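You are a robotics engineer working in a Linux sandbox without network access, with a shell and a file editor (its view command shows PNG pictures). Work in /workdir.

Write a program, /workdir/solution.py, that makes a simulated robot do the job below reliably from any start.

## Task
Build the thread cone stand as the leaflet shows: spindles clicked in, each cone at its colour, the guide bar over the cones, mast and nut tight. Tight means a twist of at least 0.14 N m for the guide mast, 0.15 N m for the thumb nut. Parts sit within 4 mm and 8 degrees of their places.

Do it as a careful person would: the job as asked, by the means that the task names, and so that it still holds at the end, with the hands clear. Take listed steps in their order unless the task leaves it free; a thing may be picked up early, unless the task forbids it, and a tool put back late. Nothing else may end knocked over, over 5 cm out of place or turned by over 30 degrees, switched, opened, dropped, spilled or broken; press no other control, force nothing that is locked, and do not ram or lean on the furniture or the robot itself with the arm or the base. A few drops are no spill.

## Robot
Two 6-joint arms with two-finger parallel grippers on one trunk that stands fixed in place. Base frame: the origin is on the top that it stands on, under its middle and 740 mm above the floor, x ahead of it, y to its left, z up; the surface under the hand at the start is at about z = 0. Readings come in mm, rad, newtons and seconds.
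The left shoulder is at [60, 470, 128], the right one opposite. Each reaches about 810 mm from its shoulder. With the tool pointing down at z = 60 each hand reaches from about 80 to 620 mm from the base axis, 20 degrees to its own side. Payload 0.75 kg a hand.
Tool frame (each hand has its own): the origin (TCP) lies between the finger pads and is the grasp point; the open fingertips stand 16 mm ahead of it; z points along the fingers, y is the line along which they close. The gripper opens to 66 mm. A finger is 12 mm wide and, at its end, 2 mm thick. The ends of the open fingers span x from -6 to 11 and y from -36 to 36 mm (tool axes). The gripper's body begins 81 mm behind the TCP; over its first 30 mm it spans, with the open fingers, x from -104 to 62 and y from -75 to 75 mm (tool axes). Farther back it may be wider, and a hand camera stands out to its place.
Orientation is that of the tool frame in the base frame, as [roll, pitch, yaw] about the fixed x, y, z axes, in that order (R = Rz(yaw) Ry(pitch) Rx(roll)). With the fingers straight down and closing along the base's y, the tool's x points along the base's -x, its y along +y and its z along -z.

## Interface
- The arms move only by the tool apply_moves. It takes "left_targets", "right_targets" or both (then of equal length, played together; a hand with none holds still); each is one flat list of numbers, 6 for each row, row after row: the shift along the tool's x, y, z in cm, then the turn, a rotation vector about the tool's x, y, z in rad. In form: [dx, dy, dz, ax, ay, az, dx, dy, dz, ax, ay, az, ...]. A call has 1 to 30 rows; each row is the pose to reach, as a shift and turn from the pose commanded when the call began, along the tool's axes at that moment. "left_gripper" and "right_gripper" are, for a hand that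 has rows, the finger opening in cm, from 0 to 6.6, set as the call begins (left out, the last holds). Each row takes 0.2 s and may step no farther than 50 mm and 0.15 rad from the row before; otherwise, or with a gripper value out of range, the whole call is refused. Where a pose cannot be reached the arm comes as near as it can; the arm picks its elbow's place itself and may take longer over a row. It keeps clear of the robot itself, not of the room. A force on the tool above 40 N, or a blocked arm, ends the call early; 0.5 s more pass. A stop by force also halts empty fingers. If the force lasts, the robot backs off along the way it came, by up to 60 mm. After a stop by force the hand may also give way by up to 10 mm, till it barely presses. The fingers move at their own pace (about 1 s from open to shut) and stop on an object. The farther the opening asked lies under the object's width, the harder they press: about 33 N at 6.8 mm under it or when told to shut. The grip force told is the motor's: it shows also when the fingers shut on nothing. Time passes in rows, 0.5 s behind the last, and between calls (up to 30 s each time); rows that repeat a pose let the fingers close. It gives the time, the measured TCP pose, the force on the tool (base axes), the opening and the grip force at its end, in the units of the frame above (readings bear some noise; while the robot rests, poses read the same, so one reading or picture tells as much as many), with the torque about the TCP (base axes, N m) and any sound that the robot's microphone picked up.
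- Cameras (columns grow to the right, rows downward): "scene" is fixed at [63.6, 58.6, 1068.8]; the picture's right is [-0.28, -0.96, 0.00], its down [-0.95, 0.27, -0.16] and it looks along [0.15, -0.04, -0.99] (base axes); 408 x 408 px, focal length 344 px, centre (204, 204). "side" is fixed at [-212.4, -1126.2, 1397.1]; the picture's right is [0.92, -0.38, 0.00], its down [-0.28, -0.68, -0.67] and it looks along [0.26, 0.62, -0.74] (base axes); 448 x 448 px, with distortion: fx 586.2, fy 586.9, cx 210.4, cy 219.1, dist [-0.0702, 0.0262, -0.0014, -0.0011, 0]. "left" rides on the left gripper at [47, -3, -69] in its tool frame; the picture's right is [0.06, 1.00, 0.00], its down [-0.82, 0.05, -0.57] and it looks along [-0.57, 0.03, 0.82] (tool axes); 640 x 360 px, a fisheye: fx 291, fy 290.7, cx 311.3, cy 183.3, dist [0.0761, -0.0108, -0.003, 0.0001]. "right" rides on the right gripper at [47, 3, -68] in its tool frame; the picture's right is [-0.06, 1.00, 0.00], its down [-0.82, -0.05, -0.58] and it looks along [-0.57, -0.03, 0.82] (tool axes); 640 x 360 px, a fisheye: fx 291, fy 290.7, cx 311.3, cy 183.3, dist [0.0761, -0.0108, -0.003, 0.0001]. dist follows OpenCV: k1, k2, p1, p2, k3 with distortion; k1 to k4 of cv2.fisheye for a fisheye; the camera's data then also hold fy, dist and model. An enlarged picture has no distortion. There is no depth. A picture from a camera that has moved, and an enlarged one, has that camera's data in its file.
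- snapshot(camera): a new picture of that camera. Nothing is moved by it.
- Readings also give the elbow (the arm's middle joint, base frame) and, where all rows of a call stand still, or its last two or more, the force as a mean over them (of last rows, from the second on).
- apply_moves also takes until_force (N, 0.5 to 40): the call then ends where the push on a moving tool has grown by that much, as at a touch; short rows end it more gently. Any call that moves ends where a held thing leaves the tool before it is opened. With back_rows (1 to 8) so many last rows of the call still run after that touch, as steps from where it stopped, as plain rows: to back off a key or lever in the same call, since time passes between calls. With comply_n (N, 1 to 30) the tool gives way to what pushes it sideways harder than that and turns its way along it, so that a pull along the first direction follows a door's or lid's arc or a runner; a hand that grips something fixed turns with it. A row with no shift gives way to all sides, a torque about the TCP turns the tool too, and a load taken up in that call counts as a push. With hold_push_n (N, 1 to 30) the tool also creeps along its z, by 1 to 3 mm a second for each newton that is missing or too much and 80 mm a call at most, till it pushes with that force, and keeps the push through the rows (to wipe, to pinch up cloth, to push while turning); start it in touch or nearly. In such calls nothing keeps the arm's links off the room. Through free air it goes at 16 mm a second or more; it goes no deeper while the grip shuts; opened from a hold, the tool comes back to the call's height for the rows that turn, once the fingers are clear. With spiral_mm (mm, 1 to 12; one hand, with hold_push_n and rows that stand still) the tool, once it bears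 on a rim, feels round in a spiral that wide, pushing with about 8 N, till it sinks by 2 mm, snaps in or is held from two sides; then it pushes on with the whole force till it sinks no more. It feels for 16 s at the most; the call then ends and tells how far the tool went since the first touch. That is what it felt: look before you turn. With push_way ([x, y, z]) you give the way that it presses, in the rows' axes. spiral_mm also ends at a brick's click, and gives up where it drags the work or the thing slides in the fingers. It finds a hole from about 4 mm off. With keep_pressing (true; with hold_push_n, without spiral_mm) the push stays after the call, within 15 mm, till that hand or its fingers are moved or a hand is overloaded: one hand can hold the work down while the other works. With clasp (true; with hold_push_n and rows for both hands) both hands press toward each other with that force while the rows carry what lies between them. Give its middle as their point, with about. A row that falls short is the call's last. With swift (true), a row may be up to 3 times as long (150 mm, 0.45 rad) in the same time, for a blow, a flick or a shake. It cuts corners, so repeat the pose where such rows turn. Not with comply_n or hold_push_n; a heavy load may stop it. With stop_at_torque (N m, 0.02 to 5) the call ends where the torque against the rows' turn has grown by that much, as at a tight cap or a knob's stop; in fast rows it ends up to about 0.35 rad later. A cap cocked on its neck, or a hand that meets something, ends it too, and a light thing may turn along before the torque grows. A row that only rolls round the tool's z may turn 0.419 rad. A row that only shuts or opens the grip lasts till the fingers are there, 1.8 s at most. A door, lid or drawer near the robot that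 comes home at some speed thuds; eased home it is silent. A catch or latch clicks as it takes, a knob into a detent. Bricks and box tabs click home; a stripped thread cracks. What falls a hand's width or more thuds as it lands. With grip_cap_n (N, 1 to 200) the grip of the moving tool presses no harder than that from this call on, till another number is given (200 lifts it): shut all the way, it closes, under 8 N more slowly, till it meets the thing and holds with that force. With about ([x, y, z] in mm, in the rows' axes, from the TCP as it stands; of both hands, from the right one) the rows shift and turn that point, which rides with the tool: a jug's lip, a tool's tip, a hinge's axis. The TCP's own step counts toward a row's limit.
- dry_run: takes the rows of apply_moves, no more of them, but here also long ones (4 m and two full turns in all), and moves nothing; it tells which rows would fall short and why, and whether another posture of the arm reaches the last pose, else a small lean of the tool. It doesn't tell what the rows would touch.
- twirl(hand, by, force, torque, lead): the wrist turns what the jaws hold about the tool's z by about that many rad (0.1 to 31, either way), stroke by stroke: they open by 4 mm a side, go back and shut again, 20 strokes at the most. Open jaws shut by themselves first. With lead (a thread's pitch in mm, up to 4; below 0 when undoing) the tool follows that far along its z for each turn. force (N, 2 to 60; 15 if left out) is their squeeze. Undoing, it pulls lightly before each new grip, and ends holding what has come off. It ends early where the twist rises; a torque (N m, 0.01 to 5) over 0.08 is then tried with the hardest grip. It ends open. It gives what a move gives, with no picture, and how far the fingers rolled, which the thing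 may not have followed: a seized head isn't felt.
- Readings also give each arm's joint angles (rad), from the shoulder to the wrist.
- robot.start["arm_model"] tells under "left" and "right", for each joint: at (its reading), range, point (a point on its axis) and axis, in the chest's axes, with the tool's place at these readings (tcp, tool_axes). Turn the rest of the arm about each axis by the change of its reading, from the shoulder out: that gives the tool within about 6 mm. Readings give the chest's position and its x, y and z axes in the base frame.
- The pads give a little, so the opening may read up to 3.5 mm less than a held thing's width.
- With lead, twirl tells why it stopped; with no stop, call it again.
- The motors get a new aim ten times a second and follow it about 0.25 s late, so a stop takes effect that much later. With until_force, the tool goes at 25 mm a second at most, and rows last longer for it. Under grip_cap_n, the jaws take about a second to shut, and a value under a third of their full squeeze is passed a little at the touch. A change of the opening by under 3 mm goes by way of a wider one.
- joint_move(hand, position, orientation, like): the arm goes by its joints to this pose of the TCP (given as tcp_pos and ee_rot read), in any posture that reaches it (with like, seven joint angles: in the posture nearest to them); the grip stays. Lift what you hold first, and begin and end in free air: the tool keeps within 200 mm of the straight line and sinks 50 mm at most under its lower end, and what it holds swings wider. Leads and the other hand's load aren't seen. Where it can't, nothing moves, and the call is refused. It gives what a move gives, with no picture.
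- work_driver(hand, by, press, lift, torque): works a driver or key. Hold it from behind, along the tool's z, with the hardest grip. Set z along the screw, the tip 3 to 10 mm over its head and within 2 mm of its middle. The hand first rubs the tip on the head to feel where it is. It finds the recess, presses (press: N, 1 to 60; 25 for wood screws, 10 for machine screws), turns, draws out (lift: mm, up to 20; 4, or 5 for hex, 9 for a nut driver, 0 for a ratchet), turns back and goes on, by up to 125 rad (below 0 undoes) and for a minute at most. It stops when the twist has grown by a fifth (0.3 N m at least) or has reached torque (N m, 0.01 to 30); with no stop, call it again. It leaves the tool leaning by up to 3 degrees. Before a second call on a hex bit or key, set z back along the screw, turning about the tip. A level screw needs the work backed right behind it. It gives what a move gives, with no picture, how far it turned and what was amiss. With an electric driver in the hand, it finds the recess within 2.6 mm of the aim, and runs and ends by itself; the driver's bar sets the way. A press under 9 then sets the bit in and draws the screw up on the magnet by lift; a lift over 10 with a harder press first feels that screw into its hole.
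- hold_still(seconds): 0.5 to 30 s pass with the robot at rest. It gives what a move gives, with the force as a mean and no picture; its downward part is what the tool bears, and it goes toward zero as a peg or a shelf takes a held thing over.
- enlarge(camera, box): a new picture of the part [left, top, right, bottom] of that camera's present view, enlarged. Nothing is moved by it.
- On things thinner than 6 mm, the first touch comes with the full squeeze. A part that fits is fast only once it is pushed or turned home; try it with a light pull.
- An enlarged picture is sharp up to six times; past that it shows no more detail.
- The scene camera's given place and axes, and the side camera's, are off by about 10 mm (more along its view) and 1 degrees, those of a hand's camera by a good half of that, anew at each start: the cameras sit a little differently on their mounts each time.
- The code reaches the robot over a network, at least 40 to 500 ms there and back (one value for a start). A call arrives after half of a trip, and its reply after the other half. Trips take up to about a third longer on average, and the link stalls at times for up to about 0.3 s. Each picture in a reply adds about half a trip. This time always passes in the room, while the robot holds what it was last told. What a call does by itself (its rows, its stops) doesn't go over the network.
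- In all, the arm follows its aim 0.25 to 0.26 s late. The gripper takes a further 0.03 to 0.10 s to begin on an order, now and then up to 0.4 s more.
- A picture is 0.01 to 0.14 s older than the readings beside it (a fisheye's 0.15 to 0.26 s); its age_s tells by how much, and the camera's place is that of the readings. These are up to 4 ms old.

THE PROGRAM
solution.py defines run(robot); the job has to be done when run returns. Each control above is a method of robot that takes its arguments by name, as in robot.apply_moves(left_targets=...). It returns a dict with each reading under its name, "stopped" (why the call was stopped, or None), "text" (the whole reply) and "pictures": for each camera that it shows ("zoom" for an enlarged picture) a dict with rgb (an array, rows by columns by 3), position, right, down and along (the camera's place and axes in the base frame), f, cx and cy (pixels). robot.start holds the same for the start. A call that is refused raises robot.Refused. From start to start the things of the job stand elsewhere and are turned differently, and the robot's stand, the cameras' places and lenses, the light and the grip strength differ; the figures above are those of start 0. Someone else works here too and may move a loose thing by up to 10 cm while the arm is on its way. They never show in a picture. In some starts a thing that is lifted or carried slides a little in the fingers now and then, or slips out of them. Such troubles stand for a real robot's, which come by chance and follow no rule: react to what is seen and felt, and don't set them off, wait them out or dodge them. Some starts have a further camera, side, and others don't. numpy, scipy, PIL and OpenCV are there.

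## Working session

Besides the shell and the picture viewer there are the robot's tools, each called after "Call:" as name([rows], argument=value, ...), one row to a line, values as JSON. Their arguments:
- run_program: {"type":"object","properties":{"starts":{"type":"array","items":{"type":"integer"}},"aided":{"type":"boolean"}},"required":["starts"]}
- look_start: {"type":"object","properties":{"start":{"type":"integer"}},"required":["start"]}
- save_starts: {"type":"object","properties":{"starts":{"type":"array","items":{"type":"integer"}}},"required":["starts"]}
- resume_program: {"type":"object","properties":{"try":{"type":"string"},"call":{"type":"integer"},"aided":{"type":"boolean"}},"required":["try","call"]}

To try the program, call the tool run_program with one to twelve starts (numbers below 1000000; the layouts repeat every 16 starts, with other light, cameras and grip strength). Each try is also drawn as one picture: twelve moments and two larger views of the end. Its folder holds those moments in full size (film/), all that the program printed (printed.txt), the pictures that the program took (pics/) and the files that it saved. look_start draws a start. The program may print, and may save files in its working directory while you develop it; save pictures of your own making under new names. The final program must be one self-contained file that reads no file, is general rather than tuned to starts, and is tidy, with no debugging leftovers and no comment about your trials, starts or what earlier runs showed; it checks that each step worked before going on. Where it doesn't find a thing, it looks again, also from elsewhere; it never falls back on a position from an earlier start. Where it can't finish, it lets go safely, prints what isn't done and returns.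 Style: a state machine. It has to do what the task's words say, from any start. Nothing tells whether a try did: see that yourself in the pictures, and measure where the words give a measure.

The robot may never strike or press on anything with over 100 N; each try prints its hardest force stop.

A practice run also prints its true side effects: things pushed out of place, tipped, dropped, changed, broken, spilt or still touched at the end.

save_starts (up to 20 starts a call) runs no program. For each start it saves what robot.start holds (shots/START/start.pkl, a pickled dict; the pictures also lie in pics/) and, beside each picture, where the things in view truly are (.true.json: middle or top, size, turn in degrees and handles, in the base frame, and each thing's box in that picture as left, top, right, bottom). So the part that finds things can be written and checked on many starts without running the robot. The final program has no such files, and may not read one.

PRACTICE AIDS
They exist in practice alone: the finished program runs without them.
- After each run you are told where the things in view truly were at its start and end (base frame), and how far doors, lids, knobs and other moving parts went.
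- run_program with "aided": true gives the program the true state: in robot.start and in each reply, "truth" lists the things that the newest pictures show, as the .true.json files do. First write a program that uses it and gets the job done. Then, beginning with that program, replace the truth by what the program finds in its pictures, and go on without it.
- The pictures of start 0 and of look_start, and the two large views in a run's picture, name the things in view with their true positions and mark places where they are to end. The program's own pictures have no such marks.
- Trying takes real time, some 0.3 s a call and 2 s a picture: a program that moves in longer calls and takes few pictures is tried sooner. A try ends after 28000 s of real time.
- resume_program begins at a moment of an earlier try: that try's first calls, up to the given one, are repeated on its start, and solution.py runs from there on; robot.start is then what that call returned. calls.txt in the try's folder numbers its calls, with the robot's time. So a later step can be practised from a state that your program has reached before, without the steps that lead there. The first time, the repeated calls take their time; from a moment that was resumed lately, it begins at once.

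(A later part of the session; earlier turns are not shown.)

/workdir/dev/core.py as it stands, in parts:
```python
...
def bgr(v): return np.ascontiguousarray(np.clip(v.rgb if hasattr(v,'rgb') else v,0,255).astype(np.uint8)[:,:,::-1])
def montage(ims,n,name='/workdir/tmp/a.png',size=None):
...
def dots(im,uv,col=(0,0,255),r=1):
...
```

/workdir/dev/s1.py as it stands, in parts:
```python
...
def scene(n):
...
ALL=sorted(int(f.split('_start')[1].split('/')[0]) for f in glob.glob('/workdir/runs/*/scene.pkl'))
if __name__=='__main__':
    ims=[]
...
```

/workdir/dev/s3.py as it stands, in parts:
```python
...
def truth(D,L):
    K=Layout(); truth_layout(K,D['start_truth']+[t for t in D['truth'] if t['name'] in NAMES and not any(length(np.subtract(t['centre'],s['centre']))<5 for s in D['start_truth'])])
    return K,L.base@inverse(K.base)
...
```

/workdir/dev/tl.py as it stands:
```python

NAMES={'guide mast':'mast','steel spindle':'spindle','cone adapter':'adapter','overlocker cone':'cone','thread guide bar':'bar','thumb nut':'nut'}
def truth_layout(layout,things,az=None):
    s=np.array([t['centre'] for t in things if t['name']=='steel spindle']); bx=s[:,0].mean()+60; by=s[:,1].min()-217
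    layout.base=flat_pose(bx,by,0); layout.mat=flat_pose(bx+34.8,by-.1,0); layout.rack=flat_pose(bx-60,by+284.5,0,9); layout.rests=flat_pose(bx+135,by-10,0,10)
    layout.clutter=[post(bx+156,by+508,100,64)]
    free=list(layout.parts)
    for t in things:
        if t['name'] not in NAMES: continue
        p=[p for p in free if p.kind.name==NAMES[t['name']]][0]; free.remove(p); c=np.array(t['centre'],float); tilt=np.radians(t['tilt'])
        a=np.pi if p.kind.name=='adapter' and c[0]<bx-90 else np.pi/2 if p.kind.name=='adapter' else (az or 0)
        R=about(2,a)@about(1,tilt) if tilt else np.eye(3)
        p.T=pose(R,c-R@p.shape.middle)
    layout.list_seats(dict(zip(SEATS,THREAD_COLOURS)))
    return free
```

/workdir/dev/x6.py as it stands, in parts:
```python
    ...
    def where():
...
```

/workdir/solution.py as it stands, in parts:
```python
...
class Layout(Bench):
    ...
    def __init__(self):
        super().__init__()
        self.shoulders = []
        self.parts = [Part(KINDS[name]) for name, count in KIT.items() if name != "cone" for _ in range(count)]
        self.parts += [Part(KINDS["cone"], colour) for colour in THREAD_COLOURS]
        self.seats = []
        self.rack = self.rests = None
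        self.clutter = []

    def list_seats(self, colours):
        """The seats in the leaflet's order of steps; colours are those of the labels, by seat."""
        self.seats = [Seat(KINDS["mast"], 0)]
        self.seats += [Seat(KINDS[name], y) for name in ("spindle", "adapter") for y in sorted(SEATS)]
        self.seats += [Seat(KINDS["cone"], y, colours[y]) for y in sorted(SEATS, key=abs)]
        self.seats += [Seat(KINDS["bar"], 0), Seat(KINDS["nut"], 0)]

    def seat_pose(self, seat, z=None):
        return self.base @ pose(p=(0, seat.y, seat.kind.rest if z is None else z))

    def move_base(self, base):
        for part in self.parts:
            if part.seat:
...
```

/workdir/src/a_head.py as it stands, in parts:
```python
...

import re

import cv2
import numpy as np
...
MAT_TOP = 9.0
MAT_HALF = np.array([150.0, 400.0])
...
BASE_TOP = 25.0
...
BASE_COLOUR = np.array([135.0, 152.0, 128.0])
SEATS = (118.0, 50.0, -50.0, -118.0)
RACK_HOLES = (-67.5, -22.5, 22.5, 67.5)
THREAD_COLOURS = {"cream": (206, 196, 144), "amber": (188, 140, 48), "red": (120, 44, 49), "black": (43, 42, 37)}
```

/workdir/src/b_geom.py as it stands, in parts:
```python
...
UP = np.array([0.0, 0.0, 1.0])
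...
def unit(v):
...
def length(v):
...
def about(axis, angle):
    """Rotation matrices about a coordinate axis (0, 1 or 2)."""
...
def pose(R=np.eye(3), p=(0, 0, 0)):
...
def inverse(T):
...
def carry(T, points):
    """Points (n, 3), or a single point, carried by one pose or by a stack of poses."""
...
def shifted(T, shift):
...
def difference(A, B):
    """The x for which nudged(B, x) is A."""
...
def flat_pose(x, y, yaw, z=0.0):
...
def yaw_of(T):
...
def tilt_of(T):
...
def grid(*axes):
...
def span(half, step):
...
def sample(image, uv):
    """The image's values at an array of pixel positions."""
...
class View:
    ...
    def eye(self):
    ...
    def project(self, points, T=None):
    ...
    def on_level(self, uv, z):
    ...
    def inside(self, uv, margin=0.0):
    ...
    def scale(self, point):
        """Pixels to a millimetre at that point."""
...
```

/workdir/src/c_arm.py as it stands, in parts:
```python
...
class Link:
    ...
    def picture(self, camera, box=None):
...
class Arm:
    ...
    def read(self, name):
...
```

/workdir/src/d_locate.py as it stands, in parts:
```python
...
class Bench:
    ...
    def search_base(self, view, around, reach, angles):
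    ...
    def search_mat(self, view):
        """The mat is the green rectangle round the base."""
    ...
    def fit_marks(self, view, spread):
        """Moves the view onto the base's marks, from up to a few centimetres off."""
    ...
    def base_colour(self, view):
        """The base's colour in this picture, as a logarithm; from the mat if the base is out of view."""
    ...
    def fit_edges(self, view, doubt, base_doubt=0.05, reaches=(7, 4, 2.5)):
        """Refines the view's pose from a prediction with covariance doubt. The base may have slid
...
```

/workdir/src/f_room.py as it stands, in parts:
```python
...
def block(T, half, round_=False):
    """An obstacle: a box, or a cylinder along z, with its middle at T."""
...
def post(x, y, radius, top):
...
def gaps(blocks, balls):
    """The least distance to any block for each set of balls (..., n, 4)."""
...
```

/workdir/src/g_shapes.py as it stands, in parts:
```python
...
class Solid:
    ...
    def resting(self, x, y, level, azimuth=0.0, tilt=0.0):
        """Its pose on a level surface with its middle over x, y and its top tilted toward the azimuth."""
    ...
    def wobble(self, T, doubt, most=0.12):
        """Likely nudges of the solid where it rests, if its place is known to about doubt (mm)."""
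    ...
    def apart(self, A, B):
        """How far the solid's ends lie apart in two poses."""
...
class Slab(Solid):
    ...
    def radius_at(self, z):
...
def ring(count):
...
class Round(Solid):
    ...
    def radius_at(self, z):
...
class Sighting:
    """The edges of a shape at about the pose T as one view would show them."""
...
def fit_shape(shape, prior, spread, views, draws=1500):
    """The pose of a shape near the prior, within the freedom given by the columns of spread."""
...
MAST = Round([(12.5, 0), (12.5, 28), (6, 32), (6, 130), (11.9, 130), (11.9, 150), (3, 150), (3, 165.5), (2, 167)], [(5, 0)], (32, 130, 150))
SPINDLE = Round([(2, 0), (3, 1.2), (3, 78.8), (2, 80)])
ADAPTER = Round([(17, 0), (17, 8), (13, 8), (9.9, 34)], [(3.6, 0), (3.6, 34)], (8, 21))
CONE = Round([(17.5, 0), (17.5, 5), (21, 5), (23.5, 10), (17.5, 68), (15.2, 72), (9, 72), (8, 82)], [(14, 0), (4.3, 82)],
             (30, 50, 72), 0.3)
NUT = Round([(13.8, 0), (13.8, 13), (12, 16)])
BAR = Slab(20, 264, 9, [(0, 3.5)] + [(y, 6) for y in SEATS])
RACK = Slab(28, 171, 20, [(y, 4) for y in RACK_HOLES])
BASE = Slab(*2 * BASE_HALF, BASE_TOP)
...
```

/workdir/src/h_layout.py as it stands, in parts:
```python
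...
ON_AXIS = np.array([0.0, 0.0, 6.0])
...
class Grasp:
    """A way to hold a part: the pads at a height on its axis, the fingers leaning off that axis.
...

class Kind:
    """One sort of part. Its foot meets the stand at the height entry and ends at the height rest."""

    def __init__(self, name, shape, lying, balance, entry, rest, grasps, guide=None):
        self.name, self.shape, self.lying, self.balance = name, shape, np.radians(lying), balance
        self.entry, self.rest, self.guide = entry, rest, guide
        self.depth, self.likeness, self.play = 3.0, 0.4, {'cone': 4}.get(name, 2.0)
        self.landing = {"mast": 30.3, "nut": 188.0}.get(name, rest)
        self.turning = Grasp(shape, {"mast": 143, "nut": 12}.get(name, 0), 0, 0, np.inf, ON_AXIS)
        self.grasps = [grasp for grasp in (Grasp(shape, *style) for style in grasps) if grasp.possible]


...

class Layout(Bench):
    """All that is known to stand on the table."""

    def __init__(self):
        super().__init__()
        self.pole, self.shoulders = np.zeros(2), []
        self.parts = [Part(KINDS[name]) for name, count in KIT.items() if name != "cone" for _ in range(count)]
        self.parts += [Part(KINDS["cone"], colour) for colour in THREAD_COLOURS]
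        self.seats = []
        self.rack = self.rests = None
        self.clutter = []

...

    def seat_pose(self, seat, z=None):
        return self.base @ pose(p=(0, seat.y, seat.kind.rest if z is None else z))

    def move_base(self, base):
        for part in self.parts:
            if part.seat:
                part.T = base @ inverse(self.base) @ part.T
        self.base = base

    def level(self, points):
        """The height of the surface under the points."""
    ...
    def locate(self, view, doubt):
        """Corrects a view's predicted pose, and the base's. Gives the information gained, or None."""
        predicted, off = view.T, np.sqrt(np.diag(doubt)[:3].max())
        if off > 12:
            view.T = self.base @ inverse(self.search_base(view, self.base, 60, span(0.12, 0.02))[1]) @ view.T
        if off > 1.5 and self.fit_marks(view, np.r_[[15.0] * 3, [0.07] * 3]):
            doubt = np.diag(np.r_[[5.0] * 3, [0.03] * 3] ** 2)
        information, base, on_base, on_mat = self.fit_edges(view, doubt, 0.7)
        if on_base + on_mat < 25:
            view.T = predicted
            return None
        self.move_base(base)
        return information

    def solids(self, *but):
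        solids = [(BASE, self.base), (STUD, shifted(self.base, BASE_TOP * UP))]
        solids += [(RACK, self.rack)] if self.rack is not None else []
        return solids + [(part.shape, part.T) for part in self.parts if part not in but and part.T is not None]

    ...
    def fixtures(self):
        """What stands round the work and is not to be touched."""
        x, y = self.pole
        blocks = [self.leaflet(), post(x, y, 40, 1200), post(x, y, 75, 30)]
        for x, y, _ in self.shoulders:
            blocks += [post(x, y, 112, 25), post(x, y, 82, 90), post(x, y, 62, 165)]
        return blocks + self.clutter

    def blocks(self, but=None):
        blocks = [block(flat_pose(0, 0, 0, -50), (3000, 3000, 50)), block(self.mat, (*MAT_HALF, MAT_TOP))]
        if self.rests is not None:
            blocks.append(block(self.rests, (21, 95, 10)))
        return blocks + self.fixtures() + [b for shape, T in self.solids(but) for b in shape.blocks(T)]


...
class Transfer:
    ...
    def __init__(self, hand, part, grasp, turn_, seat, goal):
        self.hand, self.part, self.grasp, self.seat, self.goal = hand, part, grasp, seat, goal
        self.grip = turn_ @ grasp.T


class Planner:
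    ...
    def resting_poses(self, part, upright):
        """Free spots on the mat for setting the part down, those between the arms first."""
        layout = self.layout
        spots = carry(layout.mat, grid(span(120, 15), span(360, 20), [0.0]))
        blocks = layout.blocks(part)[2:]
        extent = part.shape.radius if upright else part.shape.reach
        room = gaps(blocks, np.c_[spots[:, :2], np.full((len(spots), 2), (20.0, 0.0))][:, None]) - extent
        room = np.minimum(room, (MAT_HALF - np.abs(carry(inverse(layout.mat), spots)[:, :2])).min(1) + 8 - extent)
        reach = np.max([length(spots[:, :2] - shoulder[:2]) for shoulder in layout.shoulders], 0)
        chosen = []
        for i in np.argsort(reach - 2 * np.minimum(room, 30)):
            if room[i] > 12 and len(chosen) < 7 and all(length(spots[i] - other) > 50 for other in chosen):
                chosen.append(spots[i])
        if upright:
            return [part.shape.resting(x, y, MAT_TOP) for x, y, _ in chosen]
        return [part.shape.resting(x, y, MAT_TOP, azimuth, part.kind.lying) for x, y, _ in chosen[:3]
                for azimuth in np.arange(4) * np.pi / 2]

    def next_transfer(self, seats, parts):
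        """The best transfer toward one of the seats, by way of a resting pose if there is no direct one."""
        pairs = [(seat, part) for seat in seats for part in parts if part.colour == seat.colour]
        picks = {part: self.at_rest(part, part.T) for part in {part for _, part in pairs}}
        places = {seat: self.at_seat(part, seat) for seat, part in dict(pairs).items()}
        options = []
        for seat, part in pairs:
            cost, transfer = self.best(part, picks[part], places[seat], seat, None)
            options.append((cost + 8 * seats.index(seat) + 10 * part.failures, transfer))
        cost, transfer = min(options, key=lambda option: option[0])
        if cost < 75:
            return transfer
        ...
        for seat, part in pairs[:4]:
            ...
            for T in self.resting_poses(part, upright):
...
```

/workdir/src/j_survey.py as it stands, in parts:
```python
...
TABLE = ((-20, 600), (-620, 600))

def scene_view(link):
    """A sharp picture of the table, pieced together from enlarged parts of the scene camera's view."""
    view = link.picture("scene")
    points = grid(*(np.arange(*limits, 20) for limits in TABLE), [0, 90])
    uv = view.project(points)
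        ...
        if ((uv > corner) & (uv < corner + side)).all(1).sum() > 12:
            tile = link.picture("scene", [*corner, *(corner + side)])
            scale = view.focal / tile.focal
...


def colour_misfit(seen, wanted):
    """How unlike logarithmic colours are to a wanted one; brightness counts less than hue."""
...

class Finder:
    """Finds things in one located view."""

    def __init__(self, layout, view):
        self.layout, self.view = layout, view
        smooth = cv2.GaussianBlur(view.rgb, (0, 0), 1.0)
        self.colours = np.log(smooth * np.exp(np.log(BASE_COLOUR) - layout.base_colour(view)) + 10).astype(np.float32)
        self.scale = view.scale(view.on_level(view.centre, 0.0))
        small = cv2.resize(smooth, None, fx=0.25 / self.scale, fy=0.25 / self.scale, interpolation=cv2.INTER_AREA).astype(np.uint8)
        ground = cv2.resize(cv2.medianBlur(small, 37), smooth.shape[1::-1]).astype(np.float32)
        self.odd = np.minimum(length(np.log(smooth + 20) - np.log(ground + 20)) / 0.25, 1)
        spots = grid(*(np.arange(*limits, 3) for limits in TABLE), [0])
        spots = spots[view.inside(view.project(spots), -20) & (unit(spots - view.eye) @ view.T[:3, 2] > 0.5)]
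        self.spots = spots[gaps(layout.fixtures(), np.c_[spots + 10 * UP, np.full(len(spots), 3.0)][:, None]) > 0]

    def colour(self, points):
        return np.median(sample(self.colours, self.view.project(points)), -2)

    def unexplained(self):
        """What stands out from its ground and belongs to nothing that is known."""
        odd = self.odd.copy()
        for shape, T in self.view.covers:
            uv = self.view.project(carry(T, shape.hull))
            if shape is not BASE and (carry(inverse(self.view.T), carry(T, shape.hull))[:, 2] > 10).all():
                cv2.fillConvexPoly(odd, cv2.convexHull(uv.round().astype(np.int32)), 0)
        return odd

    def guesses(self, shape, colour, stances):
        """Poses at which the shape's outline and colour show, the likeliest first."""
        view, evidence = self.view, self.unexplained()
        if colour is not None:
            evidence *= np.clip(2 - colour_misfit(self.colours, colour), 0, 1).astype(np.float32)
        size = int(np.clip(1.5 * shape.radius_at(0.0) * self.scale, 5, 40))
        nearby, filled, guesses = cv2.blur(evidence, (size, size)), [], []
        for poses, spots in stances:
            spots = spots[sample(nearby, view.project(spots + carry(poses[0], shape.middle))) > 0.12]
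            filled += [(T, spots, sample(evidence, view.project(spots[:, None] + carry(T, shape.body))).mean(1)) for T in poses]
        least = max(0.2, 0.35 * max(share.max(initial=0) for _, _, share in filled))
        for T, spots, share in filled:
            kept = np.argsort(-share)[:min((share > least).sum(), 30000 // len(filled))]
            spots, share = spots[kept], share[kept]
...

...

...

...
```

View /workdir/tmp/a.png

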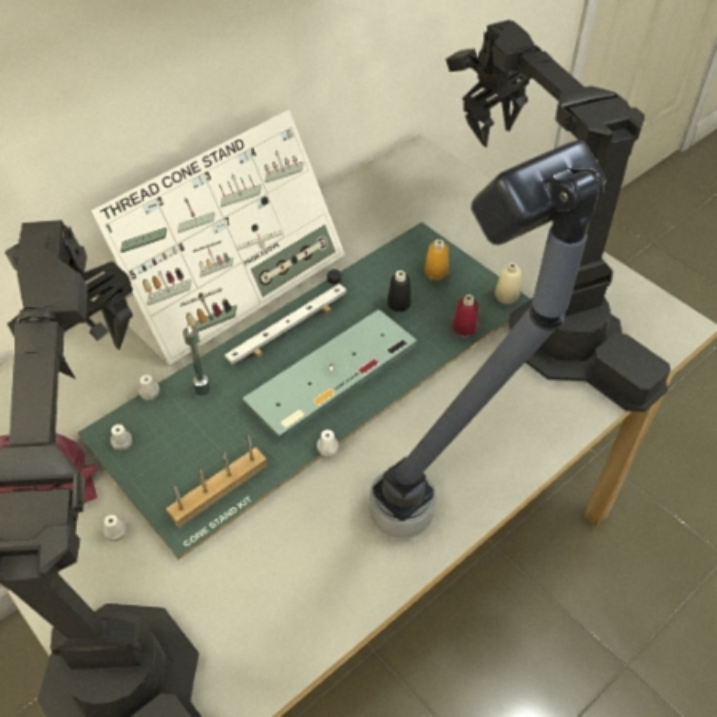

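```bash
cd /workdir; cp -r src /workdir/tmp/src_v1; python - <<'E'
import re
def sub(f,a,b,cnt=1):
    s=open(f).read(); assert s.count(a)>=1,(f,a); open(f,'w').write(s.replace(a,b) if cnt==0 else s.replace(a,b,cnt))
def between(f,a,b,new):
    s=open(f).read(); i=s.index(a); j=s.index(b,i) if b else len(s); open(f,'w').write(s[:i]+new+s[j:])
sub('src/a_head.py','import re\n','import re\nfrom dataclasses import dataclass\n')
H='src/h_layout.py'
between(H,'class Kind:','class Layout(Bench):','''@dataclass(eq=False)
class Kind:
    """One sort of thing. Heights on the stand are those of its foot over the table."""

    name: str
    shape: Solid
    colour: tuple = None        # None for bare metal
    usual: tuple = (0,)         # tilts in degrees at which it is laid out ...
    raised: float = 0.0         # ... so far over the surface
    fallen: tuple = ()          # further tilts at which it may come to rest
    lying: float = 90.0         # its tilt on its side
    balance: float = 0.0        # the height of its middle of weight
    styles: list = ()           # ways to hold it
    guide: str = None           # the kind over whose top it goes
    play: float = 2.0           # how far off centre it still goes in
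    entry: float = None         # where it meets the stand
    depth: float = 3.0          # so far under that it is in
    rest: float = None          # where it ends
    thread: float = 0.0         # how much of the way there is screwed
    head: float = None          # the height at which it is gripped for that

    def __post_init__(self):
        self.grasps = [grasp for grasp in (Grasp(self.shape, *style) for style in self.styles) if grasp.possible]
        self.turning = Grasp(self.shape, self.head, 0, 0, pad=ON_AXIS) if self.thread else None


def styles(height, costs, *more):
    return [(height, lean, cost, *more) for lean, cost in costs.items()]


ANY_LEAN = {0: 2, 15: 0, 30: 1, 45: 4, 60: 9, -15: 3, -30: 5, -45: 7, -60: 12}
OVERTURNING = {lean: 10 for lean in (90, 120, 135, 150, -90, -120, -135, -150)}
KINDS = {kind.name: kind for kind in (
    Kind("cone", CONE, usual=(0, 95.9), lying=95.9, balance=36, play=4.0, entry=94.0, rest=33.0,
         styles=styles(56, ANY_LEAN) + styles(40, {45: 8, 60: 10, -45: 10, -60: 12, 90: 10})),
    Kind("rack", RACK, (160, 131, 80)),
    Kind("bar", BAR, (198, 194, 167), raised=10.0, fallen=(0,), balance=4.5, guide="mast", entry=192.0, rest=175.0,
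         styles=styles(11.5, {0: 0}) + styles(12.5, {12: 3, -12: 3, 25: 8, -25: 8})),
    Kind("mast", MAST, fallen=(90.3,), lying=90.3, balance=73, entry=36.0, rest=BASE_TOP, thread=5.3, head=143,
         styles=styles(140, {0: 0, 15: 2, 30: 5, 45: 9, -15: 4}) + styles(85, {45: 12, 60: 12, -45: 14, -60: 14})),
    Kind("adapter", ADAPTER, (150, 147, 124), usual=(0, 23), fallen=(105.3, 180), lying=105.3, balance=13,
         guide="spindle", entry=94.0, rest=BASE_TOP, styles=styles(23, ANY_LEAN) + styles(16, OVERTURNING)),
    Kind("nut", NUT, (44, 44, 38), fallen=(90, 180), balance=9, guide="mast", entry=192.0, depth=1.5, rest=184.0, thread=5.3,
         head=15, styles=styles(12, {0: 0}, np.inf, ON_AXIS) + styles(11, {30: 20, 45: 20, -45: 20}) + styles(6, OVERTURNING)),
    Kind("spindle", SPINDLE, usual=(), fallen=(90,), balance=40, entry=BASE_TOP, rest=13.0,
         styles=styles(54, {20: 2, 30: 0, 45: 4}) + styles(49, {53: 10, 60: 16}) + styles(44, {35: 12, 45: 12, 60: 14, -45: 18}, 1.8)))}


class Part:
    """A thing of the kit. Its pose T is None while it is lost; its seat is None while it is loose."""

    def __init__(self, name, thread_colour=None):
        self.kind, self.shape, self.thread_colour = KINDS[name], KINDS[name].shape, thread_colour
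        self.colour = tuple(0.74 * np.array(THREAD_COLOURS[thread_colour])) if thread_colour else self.kind.colour
        self.T = self.seat = None
        self.doubt = 3.0
        self.failures = 0

    def __str__(self):
        return f"{self.thread_colour} cone" if self.thread_colour else self.kind.name


class Seat:
    """A place on the stand. Its part is fast once it is clicked in or tight, and done once it is seen to sit."""

    def __init__(self, name, y=0.0, thread_colour=None):
        self.kind, self.y, self.thread_colour = KINDS[name], y, thread_colour
        self.part = None
        self.fast = self.done = False

    def __str__(self):
        return " ".join(filter(None, [self.thread_colour, self.kind.name, self.y and f"at {self.y:+.0f} mm"]))

    def takes(self, part):
        return part.kind is self.kind and part.thread_colour == self.thread_colour

    def fill(self, part, fast):
        self.part, self.fast, part.seat = part, fast, self

    def vacate(self):
        self.part.seat = None
        self.part, self.fast, self.done = None, False, False


''')
between(H,'        self.pole, self.shoulders = np.zeros(2), []','    def seat_pose','''        self.shoulders = []
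        self.parts = [Part("cone", colour) for colour in THREAD_COLOURS]
        self.parts += [Part(name) for name in ["rack", "bar", "mast"] + 4 * ["adapter"] + ["nut"] + 4 * ["spindle"]]
        self.seats = []
        self.rests = None
        self.clutter, self.misled = [], []

    def list_seats(self, colours):
        """The seats in the leaflet's order of steps; colours are those of the labels, by seat."""
        self.seats = [Seat("mast")] + [Seat(name, y) for name in ("spindle", "adapter") for y in sorted(SEATS)]
        self.seats += [Seat("cone", y, colours[y]) for y in sorted(SEATS, key=abs)] + [Seat("bar"), Seat("nut")]

    def part(self, name):
        return next(part for part in self.parts if part.kind.name == name)

    def lost(self):
        return [part for part in self.parts if part.T is None]

''')
sub(H,'''    def move_base(self, base):''','''    def within(self, seat, T, height):
        """Whether the pose T is upright over the seat, with the foot no higher than that."""
        off = inverse(self.seat_pose(seat, height)) @ T
        return length(off[:2, 3]) < 4.5 and off[2, 3] < 0 and tilt_of(T) < 0.12

    def engaged(self, seat, T):
        return T is not None and self.within(seat, T, seat.kind.entry - seat.kind.depth)

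    def sits(self, seat, T):
        return T is not None and self.within(seat, T, seat.kind.rest + (2.5 if seat.kind.thread else 4.5))

    def move_base(self, base):''')
sub(H,'self.base, 60, span(0.12, 0.02)','self.base, 100, span(0.14, 0.02)')
sub(H,'''        solids += [(RACK, self.rack)] if self.rack is not None else []
''','')
sub(H,'''        x, y = self.pole
''','''        x, y, _ = np.mean(self.shoulders, 0) - (60, 0, 0)
''')
sub(H,'''        blocks = [block(flat_pose(0, 0, 0, -50), (3000, 3000, 50)), block(self.mat, (*MAT_HALF, MAT_TOP))]
''','''        if self.base is None:
            return []
        blocks = [block(flat_pose(0, 0, 0, -50), (3000, 3000, 50)), block(self.mat, (*MAT_HALF, MAT_TOP))]
''')
sub(H,'''        self.grip = turn_ @ grasp.T
''','''        self.grip = turn_ @ grasp.T
        self.troubles = 0
''')
sub(H,'''azimuth, part.kind.lying) for x, y, _ in chosen[:3]
                for azimuth''','''azimuth, np.radians(part.kind.lying)) for x, y, _ in chosen[:3]
                for azimuth''')
sub(H,'if part.colour == seat.colour]','if seat.takes(part)]')

J='src/j_survey.py'
between(J,'def scene_view(link):','    points = grid','''def table_view(link, camera):
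    """A sharp picture of the table, pieced together from enlarged parts of a fixed camera's view."""
    view = link.picture(camera)
''')
sub(J,'link.picture("scene", [*corner','link.picture(camera, [*corner')
between(J,'class Finder:',None,'''class Finder:
    """Finds things in one located view."""

    SURE = 0.44

    def __init__(self, layout, view):
        self.layout, self.view = layout, view
        smooth = cv2.GaussianBlur(view.rgb, (0, 0), 1.0)
        self.colours = np.log(smooth * np.exp(np.log(BASE_COLOUR) - layout.base_colour(view)) + 10).astype(np.float32)
        self.scale = view.scale(view.on_level(view.size / 2, 0.0))
        small = cv2.resize(smooth, None, fx=0.25 / self.scale, fy=0.25 / self.scale, interpolation=cv2.INTER_AREA).astype(np.uint8)
        ground = cv2.resize(cv2.medianBlur(small, 37), smooth.shape[1::-1]).astype(np.float32)
        self.odd = np.minimum(length(np.log(smooth + 20) - np.log(ground + 20)) / 0.25, 1)
        self.news = np.ones_like(self.odd)
        spots = grid(*(np.arange(*limits, 3) for limits in TABLE), [0])
        spots = spots[view.inside(view.project(spots), -20) & (unit(spots - view.eye) @ view.T[:3, 2] > 0.5)]
        self.spots = spots[gaps(layout.fixtures(), np.c_[spots + 10 * UP, np.full(len(spots), 3.0)][:, None]) > 0]

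    def colour(self, points):
        return np.median(sample(self.colours, self.view.project(points)), -2)

    def known(self):
        """1 where the picture shows a thing that is known."""
        known = np.zeros_like(self.odd)
        for shape, T in self.layout.solids():
            points = carry(T, shape.hull)
            if shape is not BASE and (carry(inverse(self.view.T), points)[:, 2] > 10).all():
                cv2.fillConvexPoly(known, cv2.convexHull(self.view.project(points).round().astype(np.int32)), 1)
        return known

    def compare(self, colours, known):
        """Marks as news what differs from an earlier picture, or was covered in it."""
        change = self.colours - colours
        change = length(change - cv2.blur(change, (151, 151))) / 0.1
        self.news = np.maximum(np.clip(change - 0.5, 0, 1), known).astype(np.float32)

    def stances(self, shape, tilts, raised=0.0):
        """Ways for a shape to rest, each some poses over the origin and the spots to which they may be shifted."""
        local = carry(inverse(self.layout.mat), self.spots)[:, :2]
        beyond = (np.abs(local) - MAT_HALF).max(1)
        spots = self.spots + np.outer(self.layout.level(self.spots) + raised, UP)
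        stances = []
        for tilt in np.radians(tilts):
            if 0 < tilt < 1:
                for azimuth in np.arange(4) * np.pi / 2:
                    outward = about(2, azimuth)[:2, 0]
                    at_edge = (np.abs(local @ outward - MAT_HALF @ np.abs(outward) - 7) < 12) & (beyond < 19)
                    stances.append(([shape.resting(0, 0, 0, azimuth + yaw_of(self.layout.mat), tilt)], self.spots[at_edge]))
            elif np.sin(tilt) < 0.1 and isinstance(shape, Round):
                stances.append(([shape.resting(0, 0, 0, 0, tilt)], spots[(beyond < 0) | (beyond > shape.radius_at(0.1) - 5)]))
            else:
                count = int(2 * np.pi * shape.reach / 10)
                stances.append(([shape.resting(0, 0, 0, 2 * np.pi * k / count, tilt) for k in range(count)], spots))
        return stances

    def guesses(self, part, stances, weight=1.0):
        """Poses at which the part's outline and colour show, the likeliest first."""
        view, shape, evidence = self.view, part.shape, weight * self.odd * (1 - self.known())
        if part.colour:
            evidence *= np.clip(2 - colour_misfit(self.colours, part.colour), 0, 1).astype(np.float32)
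        size = int(np.clip(1.5 * shape.radius_at(0.1) * self.scale, 5, 40))
        nearby, filled, guesses = cv2.blur(evidence, (size, size)), [], []
        for poses, spots in stances:
            spots = spots[sample(nearby, view.project(spots + carry(poses[0], shape.middle))) > 0.12]
            filled += [(T, spots, sample(evidence, view.project(spots[:, None] + carry(T, shape.body))).mean(1)) for T in poses]
        least = max([0.2] + [0.35 * share.max(initial=0) for _, _, share in filled])
        for T, spots, share in filled:
            kept = np.argsort(-share)[:min((share > least).sum(), 30000 // len(filled))]
            spots, share = spots[kept], share[kept]
            cell = np.unique(np.floor(spots[:, :2] / (0.2 * view.eye[2])), axis=0, return_inverse=True)[1].ravel()
            for k in np.unique(cell):
                poses = shifted(T, spots[cell == k])
                sighting = Sighting(shape, shifted(T, spots[cell == k].mean(0)), view, whole=True)
                merit = sighting.likeness(poses, 2.0) / max(sighting.weights.sum(), 1) + 0.15 * share[cell == k]
                for _ in range(4):
                    best = merit.argmax()
                    guesses.append((merit[best], poses[best]))
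                    merit[length(poses[:, :3, 3] - poses[best, :3, 3]) < shape.radius] = -1
        return [T for merit, T in sorted(guesses, key=lambda guess: -guess[0]) if merit > 0.3]

    def shown(self, shape, T):
        """The share of a shape's edges that this view would show."""
        return Sighting(shape, T, self.view).weights.sum() / max(Sighting(shape, T, self.view, whole=True).weights.sum(), 1)

    def fit(self, part, T):
        """The score of the pose near T that suits the picture best, and that pose."""
        shape = part.shape
        T, agreed, _ = fit_shape(shape, T, shape.wobble(T, 2.5, 0.05), [self.view], 300)
        sighting = Sighting(shape, T, self.view)
        likeness = sighting.likeness(T[None], 0.8)[0] / max(sighting.weights.sum(), 1)
        score = (agreed + likeness) / 2 * min(self.shown(shape, T) + 0.25, 1)
        if part.colour:
            score -= 0.2 * max(colour_misfit(self.colour(carry(T, shape.body)), part.colour) - 0.6, 0)
        misled = sum(kind is part.kind and shape.apart(T, other) < 15 for kind, other in self.layout.misled)
        return score - 0.04 * misled ** 2, T

    def find(self, parts, guesses):
        """Gives lost parts of one look the best of the guessed poses that are borne out."""
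        shape, tried, fits = parts[0].shape, [], []
        self.view.covers = self.layout.solids()
        taken = [carry(part.T, shape.middle) for part in self.layout.parts if part.shape is shape and part.T is not None]
        for T in guesses:
            middle = carry(T, shape.middle)
            if sum(length(middle - other) < max(shape.radius, 15) for other in tried) < 3 and len(tried) < 4 + 4 * len(parts):
                tried.append(middle)
                fits.append(self.fit(parts[0], T))
        for score, T in sorted(fits, key=lambda fit: -fit[0]):
            lost, middle = [part for part in parts if part.T is None], carry(T, shape.middle)
            if lost and score > self.SURE and all(length(middle - other) > 1.6 * shape.radius for other in taken):
                lost[0].T, lost[0].doubt = T, 3.0
                taken.append(middle)

    def clutter(self):
        """Posts that cover the big coloured things beside the mat."""
        x, y = (np.arange(low - 100, high + 100, 5) for low, high in TABLE)
        points = grid(x, y, [30])
        uv = self.view.project(points)
        hues = sample(self.colours, uv)
        hues -= hues.mean(1, keepdims=True)
        beyond = (np.abs(carry(inverse(self.layout.mat), points)[:, :2]) - MAT_HALF).max(1)
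        beside = self.view.inside(uv) & (beyond > 0) & (sample(self.known(), uv) < 0.5)
        coloured = beside & (length(hues - np.median(hues[beside & (beyond < 60)], 0)) > 0.3)
        coloured = cv2.morphologyEx(coloured.reshape(len(x), len(y)).astype(np.uint8), cv2.MORPH_CLOSE, np.ones((3, 3)))
        depth = 5 * cv2.distanceTransform(np.pad(coloured, 1), cv2.DIST_L2, 5)[1:-1, 1:-1].ravel()
        open_, posts = (depth > 20) & (beyond < 150), []
        while open_.any() and len(posts) < 10:
            k = np.where(open_, depth - 0.1 * beyond, -np.inf).argmax()
            posts.append(post(*points[k, :2], depth[k] + 8, min(depth[k] + 10, 65)))
            open_ &= length(points - points[k]) > depth[k]
        return posts


class Surveyor:
    """Keeps the layout up to date from pictures of the table."""

    DOUBT = np.diag(np.r_[[15.0] * 3, [0.02] * 3] ** 2)

    def __init__(self, layout):
        self.layout = layout
        self.cameras, self.backgrounds = {}, {}

    def anchor(self, view, doubt):
        """Finds base and mat for the first time, and reads the labels. False if they do not show."""
        layout, told = self.layout, view.T
        score, layout.base = layout.search_base(view, flat_pose(300, 0, 0), 200, span(np.pi, 0.04))
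        if score > 0.6 and layout.fit_marks(view, np.sqrt(np.diag(doubt))):
            layout.fit_edges(view, doubt)
            layout.mat = layout.search_mat(view)[1]
            _, base, on_base, on_mat = layout.fit_edges(view, doubt, 4.0, (7, 7, 4, 2.5))
            if on_base > 25 and on_mat > 100:
                back = pose(about(2, difference(told, view.T)[5]))
                back = shifted(back, (told[:3, 3] - carry(back, view.eye)) * [1, 1, 0])
                layout.base, layout.mat, view.T = back @ base, back @ layout.mat, back @ view.T
                self.read_labels(Finder(layout, view))
                return True
        layout.base = layout.mat = None
        return False

    def read_labels(self, finder):
        seen = np.array([finder.colour(carry(self.layout.base, grid(span(3, 3) - 38, span(12, 4) + y, [BASE_TOP]))) for y in SEATS])
        order = linear_sum_assignment(np.array([colour_misfit(seen, colour) for colour in THREAD_COLOURS.values()]).T)[1]
        self.layout.list_seats({y: list(THREAD_COLOURS)[k] for y, k in zip(SEATS, order)})

    def follow_base(self, view):
        """Finds the base again, in a view whose pose is known."""
        layout = self.layout
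        score, base = layout.search_base(view, layout.base, 120, span(0.8, 0.04))
        if score > 0.6 and BASE.apart(base, layout.base) > 8:
            layout.move_base(base)
        _, base, on_base, _ = layout.fit_edges(view, 0.01 * self.DOUBT, 3.0, (7, 7, 4, 2.5))
        if on_base > 25:
            layout.move_base(base)

    def survey(self, camera, view):
        """Takes in a fixed camera's picture."""
        layout = self.layout
        if camera in self.cameras:
            view.T = self.cameras[camera]
            self.follow_base(view)
        elif not (self.anchor(view, self.DOUBT) if layout.base is None else layout.locate(view, self.DOUBT) is not None):
            return
        self.cameras[camera] = view.T
        finder = Finder(layout, view)
        if camera in self.backgrounds:
            finder.compare(*self.backgrounds[camera])
        self.take_stock(finder, camera in self.backgrounds)
        self.backgrounds.setdefault(camera, (finder.colours, finder.known()))
        if camera == "scene":
            layout.clutter = finder.clutter()

    def places(self, part):
        """Where a part may stand that is not on the table: in the rack, or on a seat that is still open."""
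        layout, kind, rack = self.layout, part.kind, self.layout.part("rack").T
        places = [rack @ pose(p=(0, y, 4)) for y in RACK_HOLES] if kind.name == "spindle" and rack is not None else []
        seats = [seat for seat in layout.seats if seat.kind is kind and not seat.part] if part.failures else []
        return places + [layout.seat_pose(seat, kind.rest + kind.thread) for seat in seats]

    def take_stock(self, finder, may_have_fallen):
        """Checks the loose parts in view, and looks for those that are lost or have gone."""
        layout, gone = self.layout, {}
        for part in layout.parts:
            finder.view.covers = layout.solids(part)
            if part.T is not None and not part.seat and finder.shown(part.shape, part.T) > 0.6:
                score, T = finder.fit(part, part.T)
                if score < finder.SURE or part.shape.apart(T, part.T) > 6:
                    gone[part], part.T = part.T, None
        for way in ("usual", "fallen") if may_have_fallen else ("usual",):
            for look in dict.fromkeys(map(str, layout.lost())):
                parts = [part for part in layout.lost() if str(part) == look]
                part, kind = max(parts, key=lambda part: part.failures), parts[0].kind
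                if way == "usual":
                    finder.find(parts, self.places(part) + finder.guesses(part, finder.stances(kind.shape, kind.usual, kind.raised)))
                else:
                    finder.find(parts, finder.guesses(part, finder.stances(kind.shape, kind.fallen), finder.news))
        for part, T in gone.items():
            if part.T is None:
                part.T = T
        if layout.rests is None and layout.part("bar").T is not None:
            layout.rests = shifted(layout.part("bar").T, -KINDS["bar"].raised * UP)
''')
E
cat > dev/s7.py <<'E'
from s1 import *
import time
exec(open('tl.py').read().replace('layout.rack=','layout.part("rack").T='))
FITS=[]
_fit=Finder.fit
def fit(self,part,T):
    r=_fit(self,part,T); FITS.append((str(part),part.kind.name,*r)); return r
Finder.fit=fit
def truth(D):
    K=Layout(); truth_layout(K,D['start_truth']+[t for t in D['truth'] if t['name'] in NAMES and not any(length(np.subtract(t['centre'],s['centre']))<5 for s in D['start_truth'])]); return K
if __name__=='__main__':
  ims=[]
  for n in list(map(int,sys.argv[1:])) or ALL:
    v,D=scene(n); L=Layout(); L.shoulders=[np.array([60,s*470,128]) for s in(1,-1)]; S=Surveyor(L); t=time.time(); del FITS[:]
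    S.survey('scene',v); K=truth(D); W=L.base@inverse(K.base)
    print(n,'%.0fs'%(time.time()-t),'world',(L.base-K.base)[:2,3].round(0),np.degrees(yaw_of(W)).round(1),'lost',*map(str,L.lost()),[s.thread_colour[0] for s in L.seats if s.thread_colour],len(L.clutter))
    out=[]
    for name in KINDS:
        shape=KINDS[name].shape; Ts=[W@p.T for p in K.parts if p.kind.name==name and p.T is not None]
        def dist(T): return min(length(carry(U,shape.middle)-carry(T,shape.middle))+20*abs(tilt_of(U)-tilt_of(T)) for U in Ts)
        got=[p.T for p in L.parts if p.kind.name==name and p.T is not None]
        sc=[next(f[2] for f in FITS if f[3] is T) for T in got]
        false=[f[2] for f in FITS if f[1]==name and dist(f[3])>12]
        out.append(f"{name[:3]} {min(sc,default=0):.2f}/{max(false,default=0):.2f} d{max(map(dist,got),default=0):.0f}")
    print('    ',*out,sep=' | ')
    im=bgr(v)
    for T,half,_ in L.clutter: dots(im,v.project(carry(inverse(T),half[0]*ring(60))),(0,255,255))
    ims.append(im)
  montage(ims,3,f'/workdir/tmp/c{sys.argv[1]}.png',(600,600))
E
cd dev; export OMP_NUM_THREADS=1; (timeout 500 python s7.py 16 17 18 19 21 22 > ../tmp/o1.txt 2>&1 &  timeout 500 python s7.py 23 25 28 29 30 31 > ../tmp/o2.txt 2>&1; wait); cat ../tmp/o1.txt ../tmp/o2.txt
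```

```text
16 24s world [-9. -9.] -0.5 lost ['a', 'r', 'c', 'b'] 4
     | con 0.60/0.31 d2 | rac 0.67/0.00 d1 | bar 0.55/0.31 d1 | mas 0.50/0.35 d1 | ada 0.52/0.27 d3 | nut 0.71/0.26 d1 | spi 0.52/0.00 d1
17 25s world [-2. -4.] -0.4 lost ['a', 'r', 'c', 'b'] 4
     | con 0.57/0.42 d2 | rac 0.66/0.00 d1 | bar 0.49/0.24 d3 | mas 0.56/0.30 d1 | ada 0.58/0.43 d2 | nut 0.70/0.23 d1 | spi 0.45/0.00 d1
18 27s world [-2.  0.] -0.3 lost ['a', 'r', 'c', 'b'] 2
     | con 0.65/0.38 d2 | rac 0.66/0.00 d1 | bar 0.57/0.20 d2 | mas 0.59/0.39 d1 | ada 0.61/0.40 d2 | nut 0.68/0.43 d1 | spi 0.48/0.00 d0
19 21s world [-12.  -7.] -0.8 lost ['a', 'r', 'c', 'b'] 2
     | con 0.59/0.37 d2 | rac 0.64/0.00 d1 | bar 0.50/0.24 d3 | mas 0.55/0.39 d1 | ada 0.60/0.23 d2 | nut 0.67/0.30 d0 | spi 0.44/0.00 d4
21 35s world [-14.   9.] 0.0 lost ['a', 'r', 'c', 'b'] 4
     | con 0.58/0.31 d2 | rac 0.66/0.00 d1 | bar 0.54/0.25 d3 | mas 0.56/0.24 d1 | ada 0.58/0.39 d2 | nut 0.73/0.26 d1 | spi 0.52/0.00 d1
22 29s world [-7. -1.] 0.2 lost spindle ['a', 'r', 'c', 'b'] 2
     | con 0.64/0.41 d1 | rac 0.69/0.00 d1 | bar 0.55/0.24 d2 | mas 0.60/0.35 d1 | ada 0.61/0.46 d1 | nut 0.73/0.36 d1 | spi 0.45/0.00 d1
23 23s world [ -5. -16.] -0.2 lost ['a', 'r', 'c', 'b'] 4
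     | con 0.58/0.33 d2 | rac 0.66/0.00 d0 | bar 0.57/0.21 d2 | mas 0.55/0.30 d1 | ada 0.59/0.34 d1 | nut 0.66/0.24 d1 | spi 0.50/0.00 d1
25 26s world [ 5. -3.] 0.5 lost spindle ['a', 'r', 'c', 'b'] 4
     | con 0.59/0.36 d3 | rac 0.68/0.44 d1 | bar 0.50/0.24 d2 | mas 0.57/0.33 d1 | ada 0.59/0.45 d1 | nut 0.72/0.37 d1 | spi 0.48/0.00 d1
28 27s world [-12.   1.] -0.9 lost ['a', 'r', 'c', 'b'] 3
     | con 0.64/0.38 d4 | rac 0.65/0.00 d1 | bar 0.57/0.22 d2 | mas 0.58/0.35 d1 | ada 0.59/0.42 d2 | nut 0.69/0.31 d1 | spi 0.47/0.00 d1
29 23s world [-1.  0.] -0.6 lost ['a', 'r', 'c', 'b'] 10
     | con 0.67/0.30 d2 | rac 0.68/0.28 d1 | bar 0.51/0.22 d1 | mas 0.57/0.31 d0 | ada 0.59/0.42 d1 | nut 0.69/0.27 d2 | spi 0.46/0.00 d1
30 31s world [-3. -3.] -0.0 lost ['a', 'r', 'c', 'b'] 2
     | con 0.58/0.41 d2 | rac 0.68/0.00 d1 | bar 0.52/0.23 d3 | mas 0.51/0.33 d1 | ada 0.53/0.32 d2 | nut 0.57/0.29 d1 | spi 0.49/0.00 d1
31 35s world [-3.  3.] 0.1 lost ['a', 'r', 'c', 'b'] 2
     | con 0.56/0.35 d3 | rac 0.71/0.00 d0 | bar 0.53/0.24 d3 | mas 0.58/0.27 d1 | ada 0.56/0.29 d2 | nut 0.59/0.27 d1 | spi 0.53/0.00 d1
```

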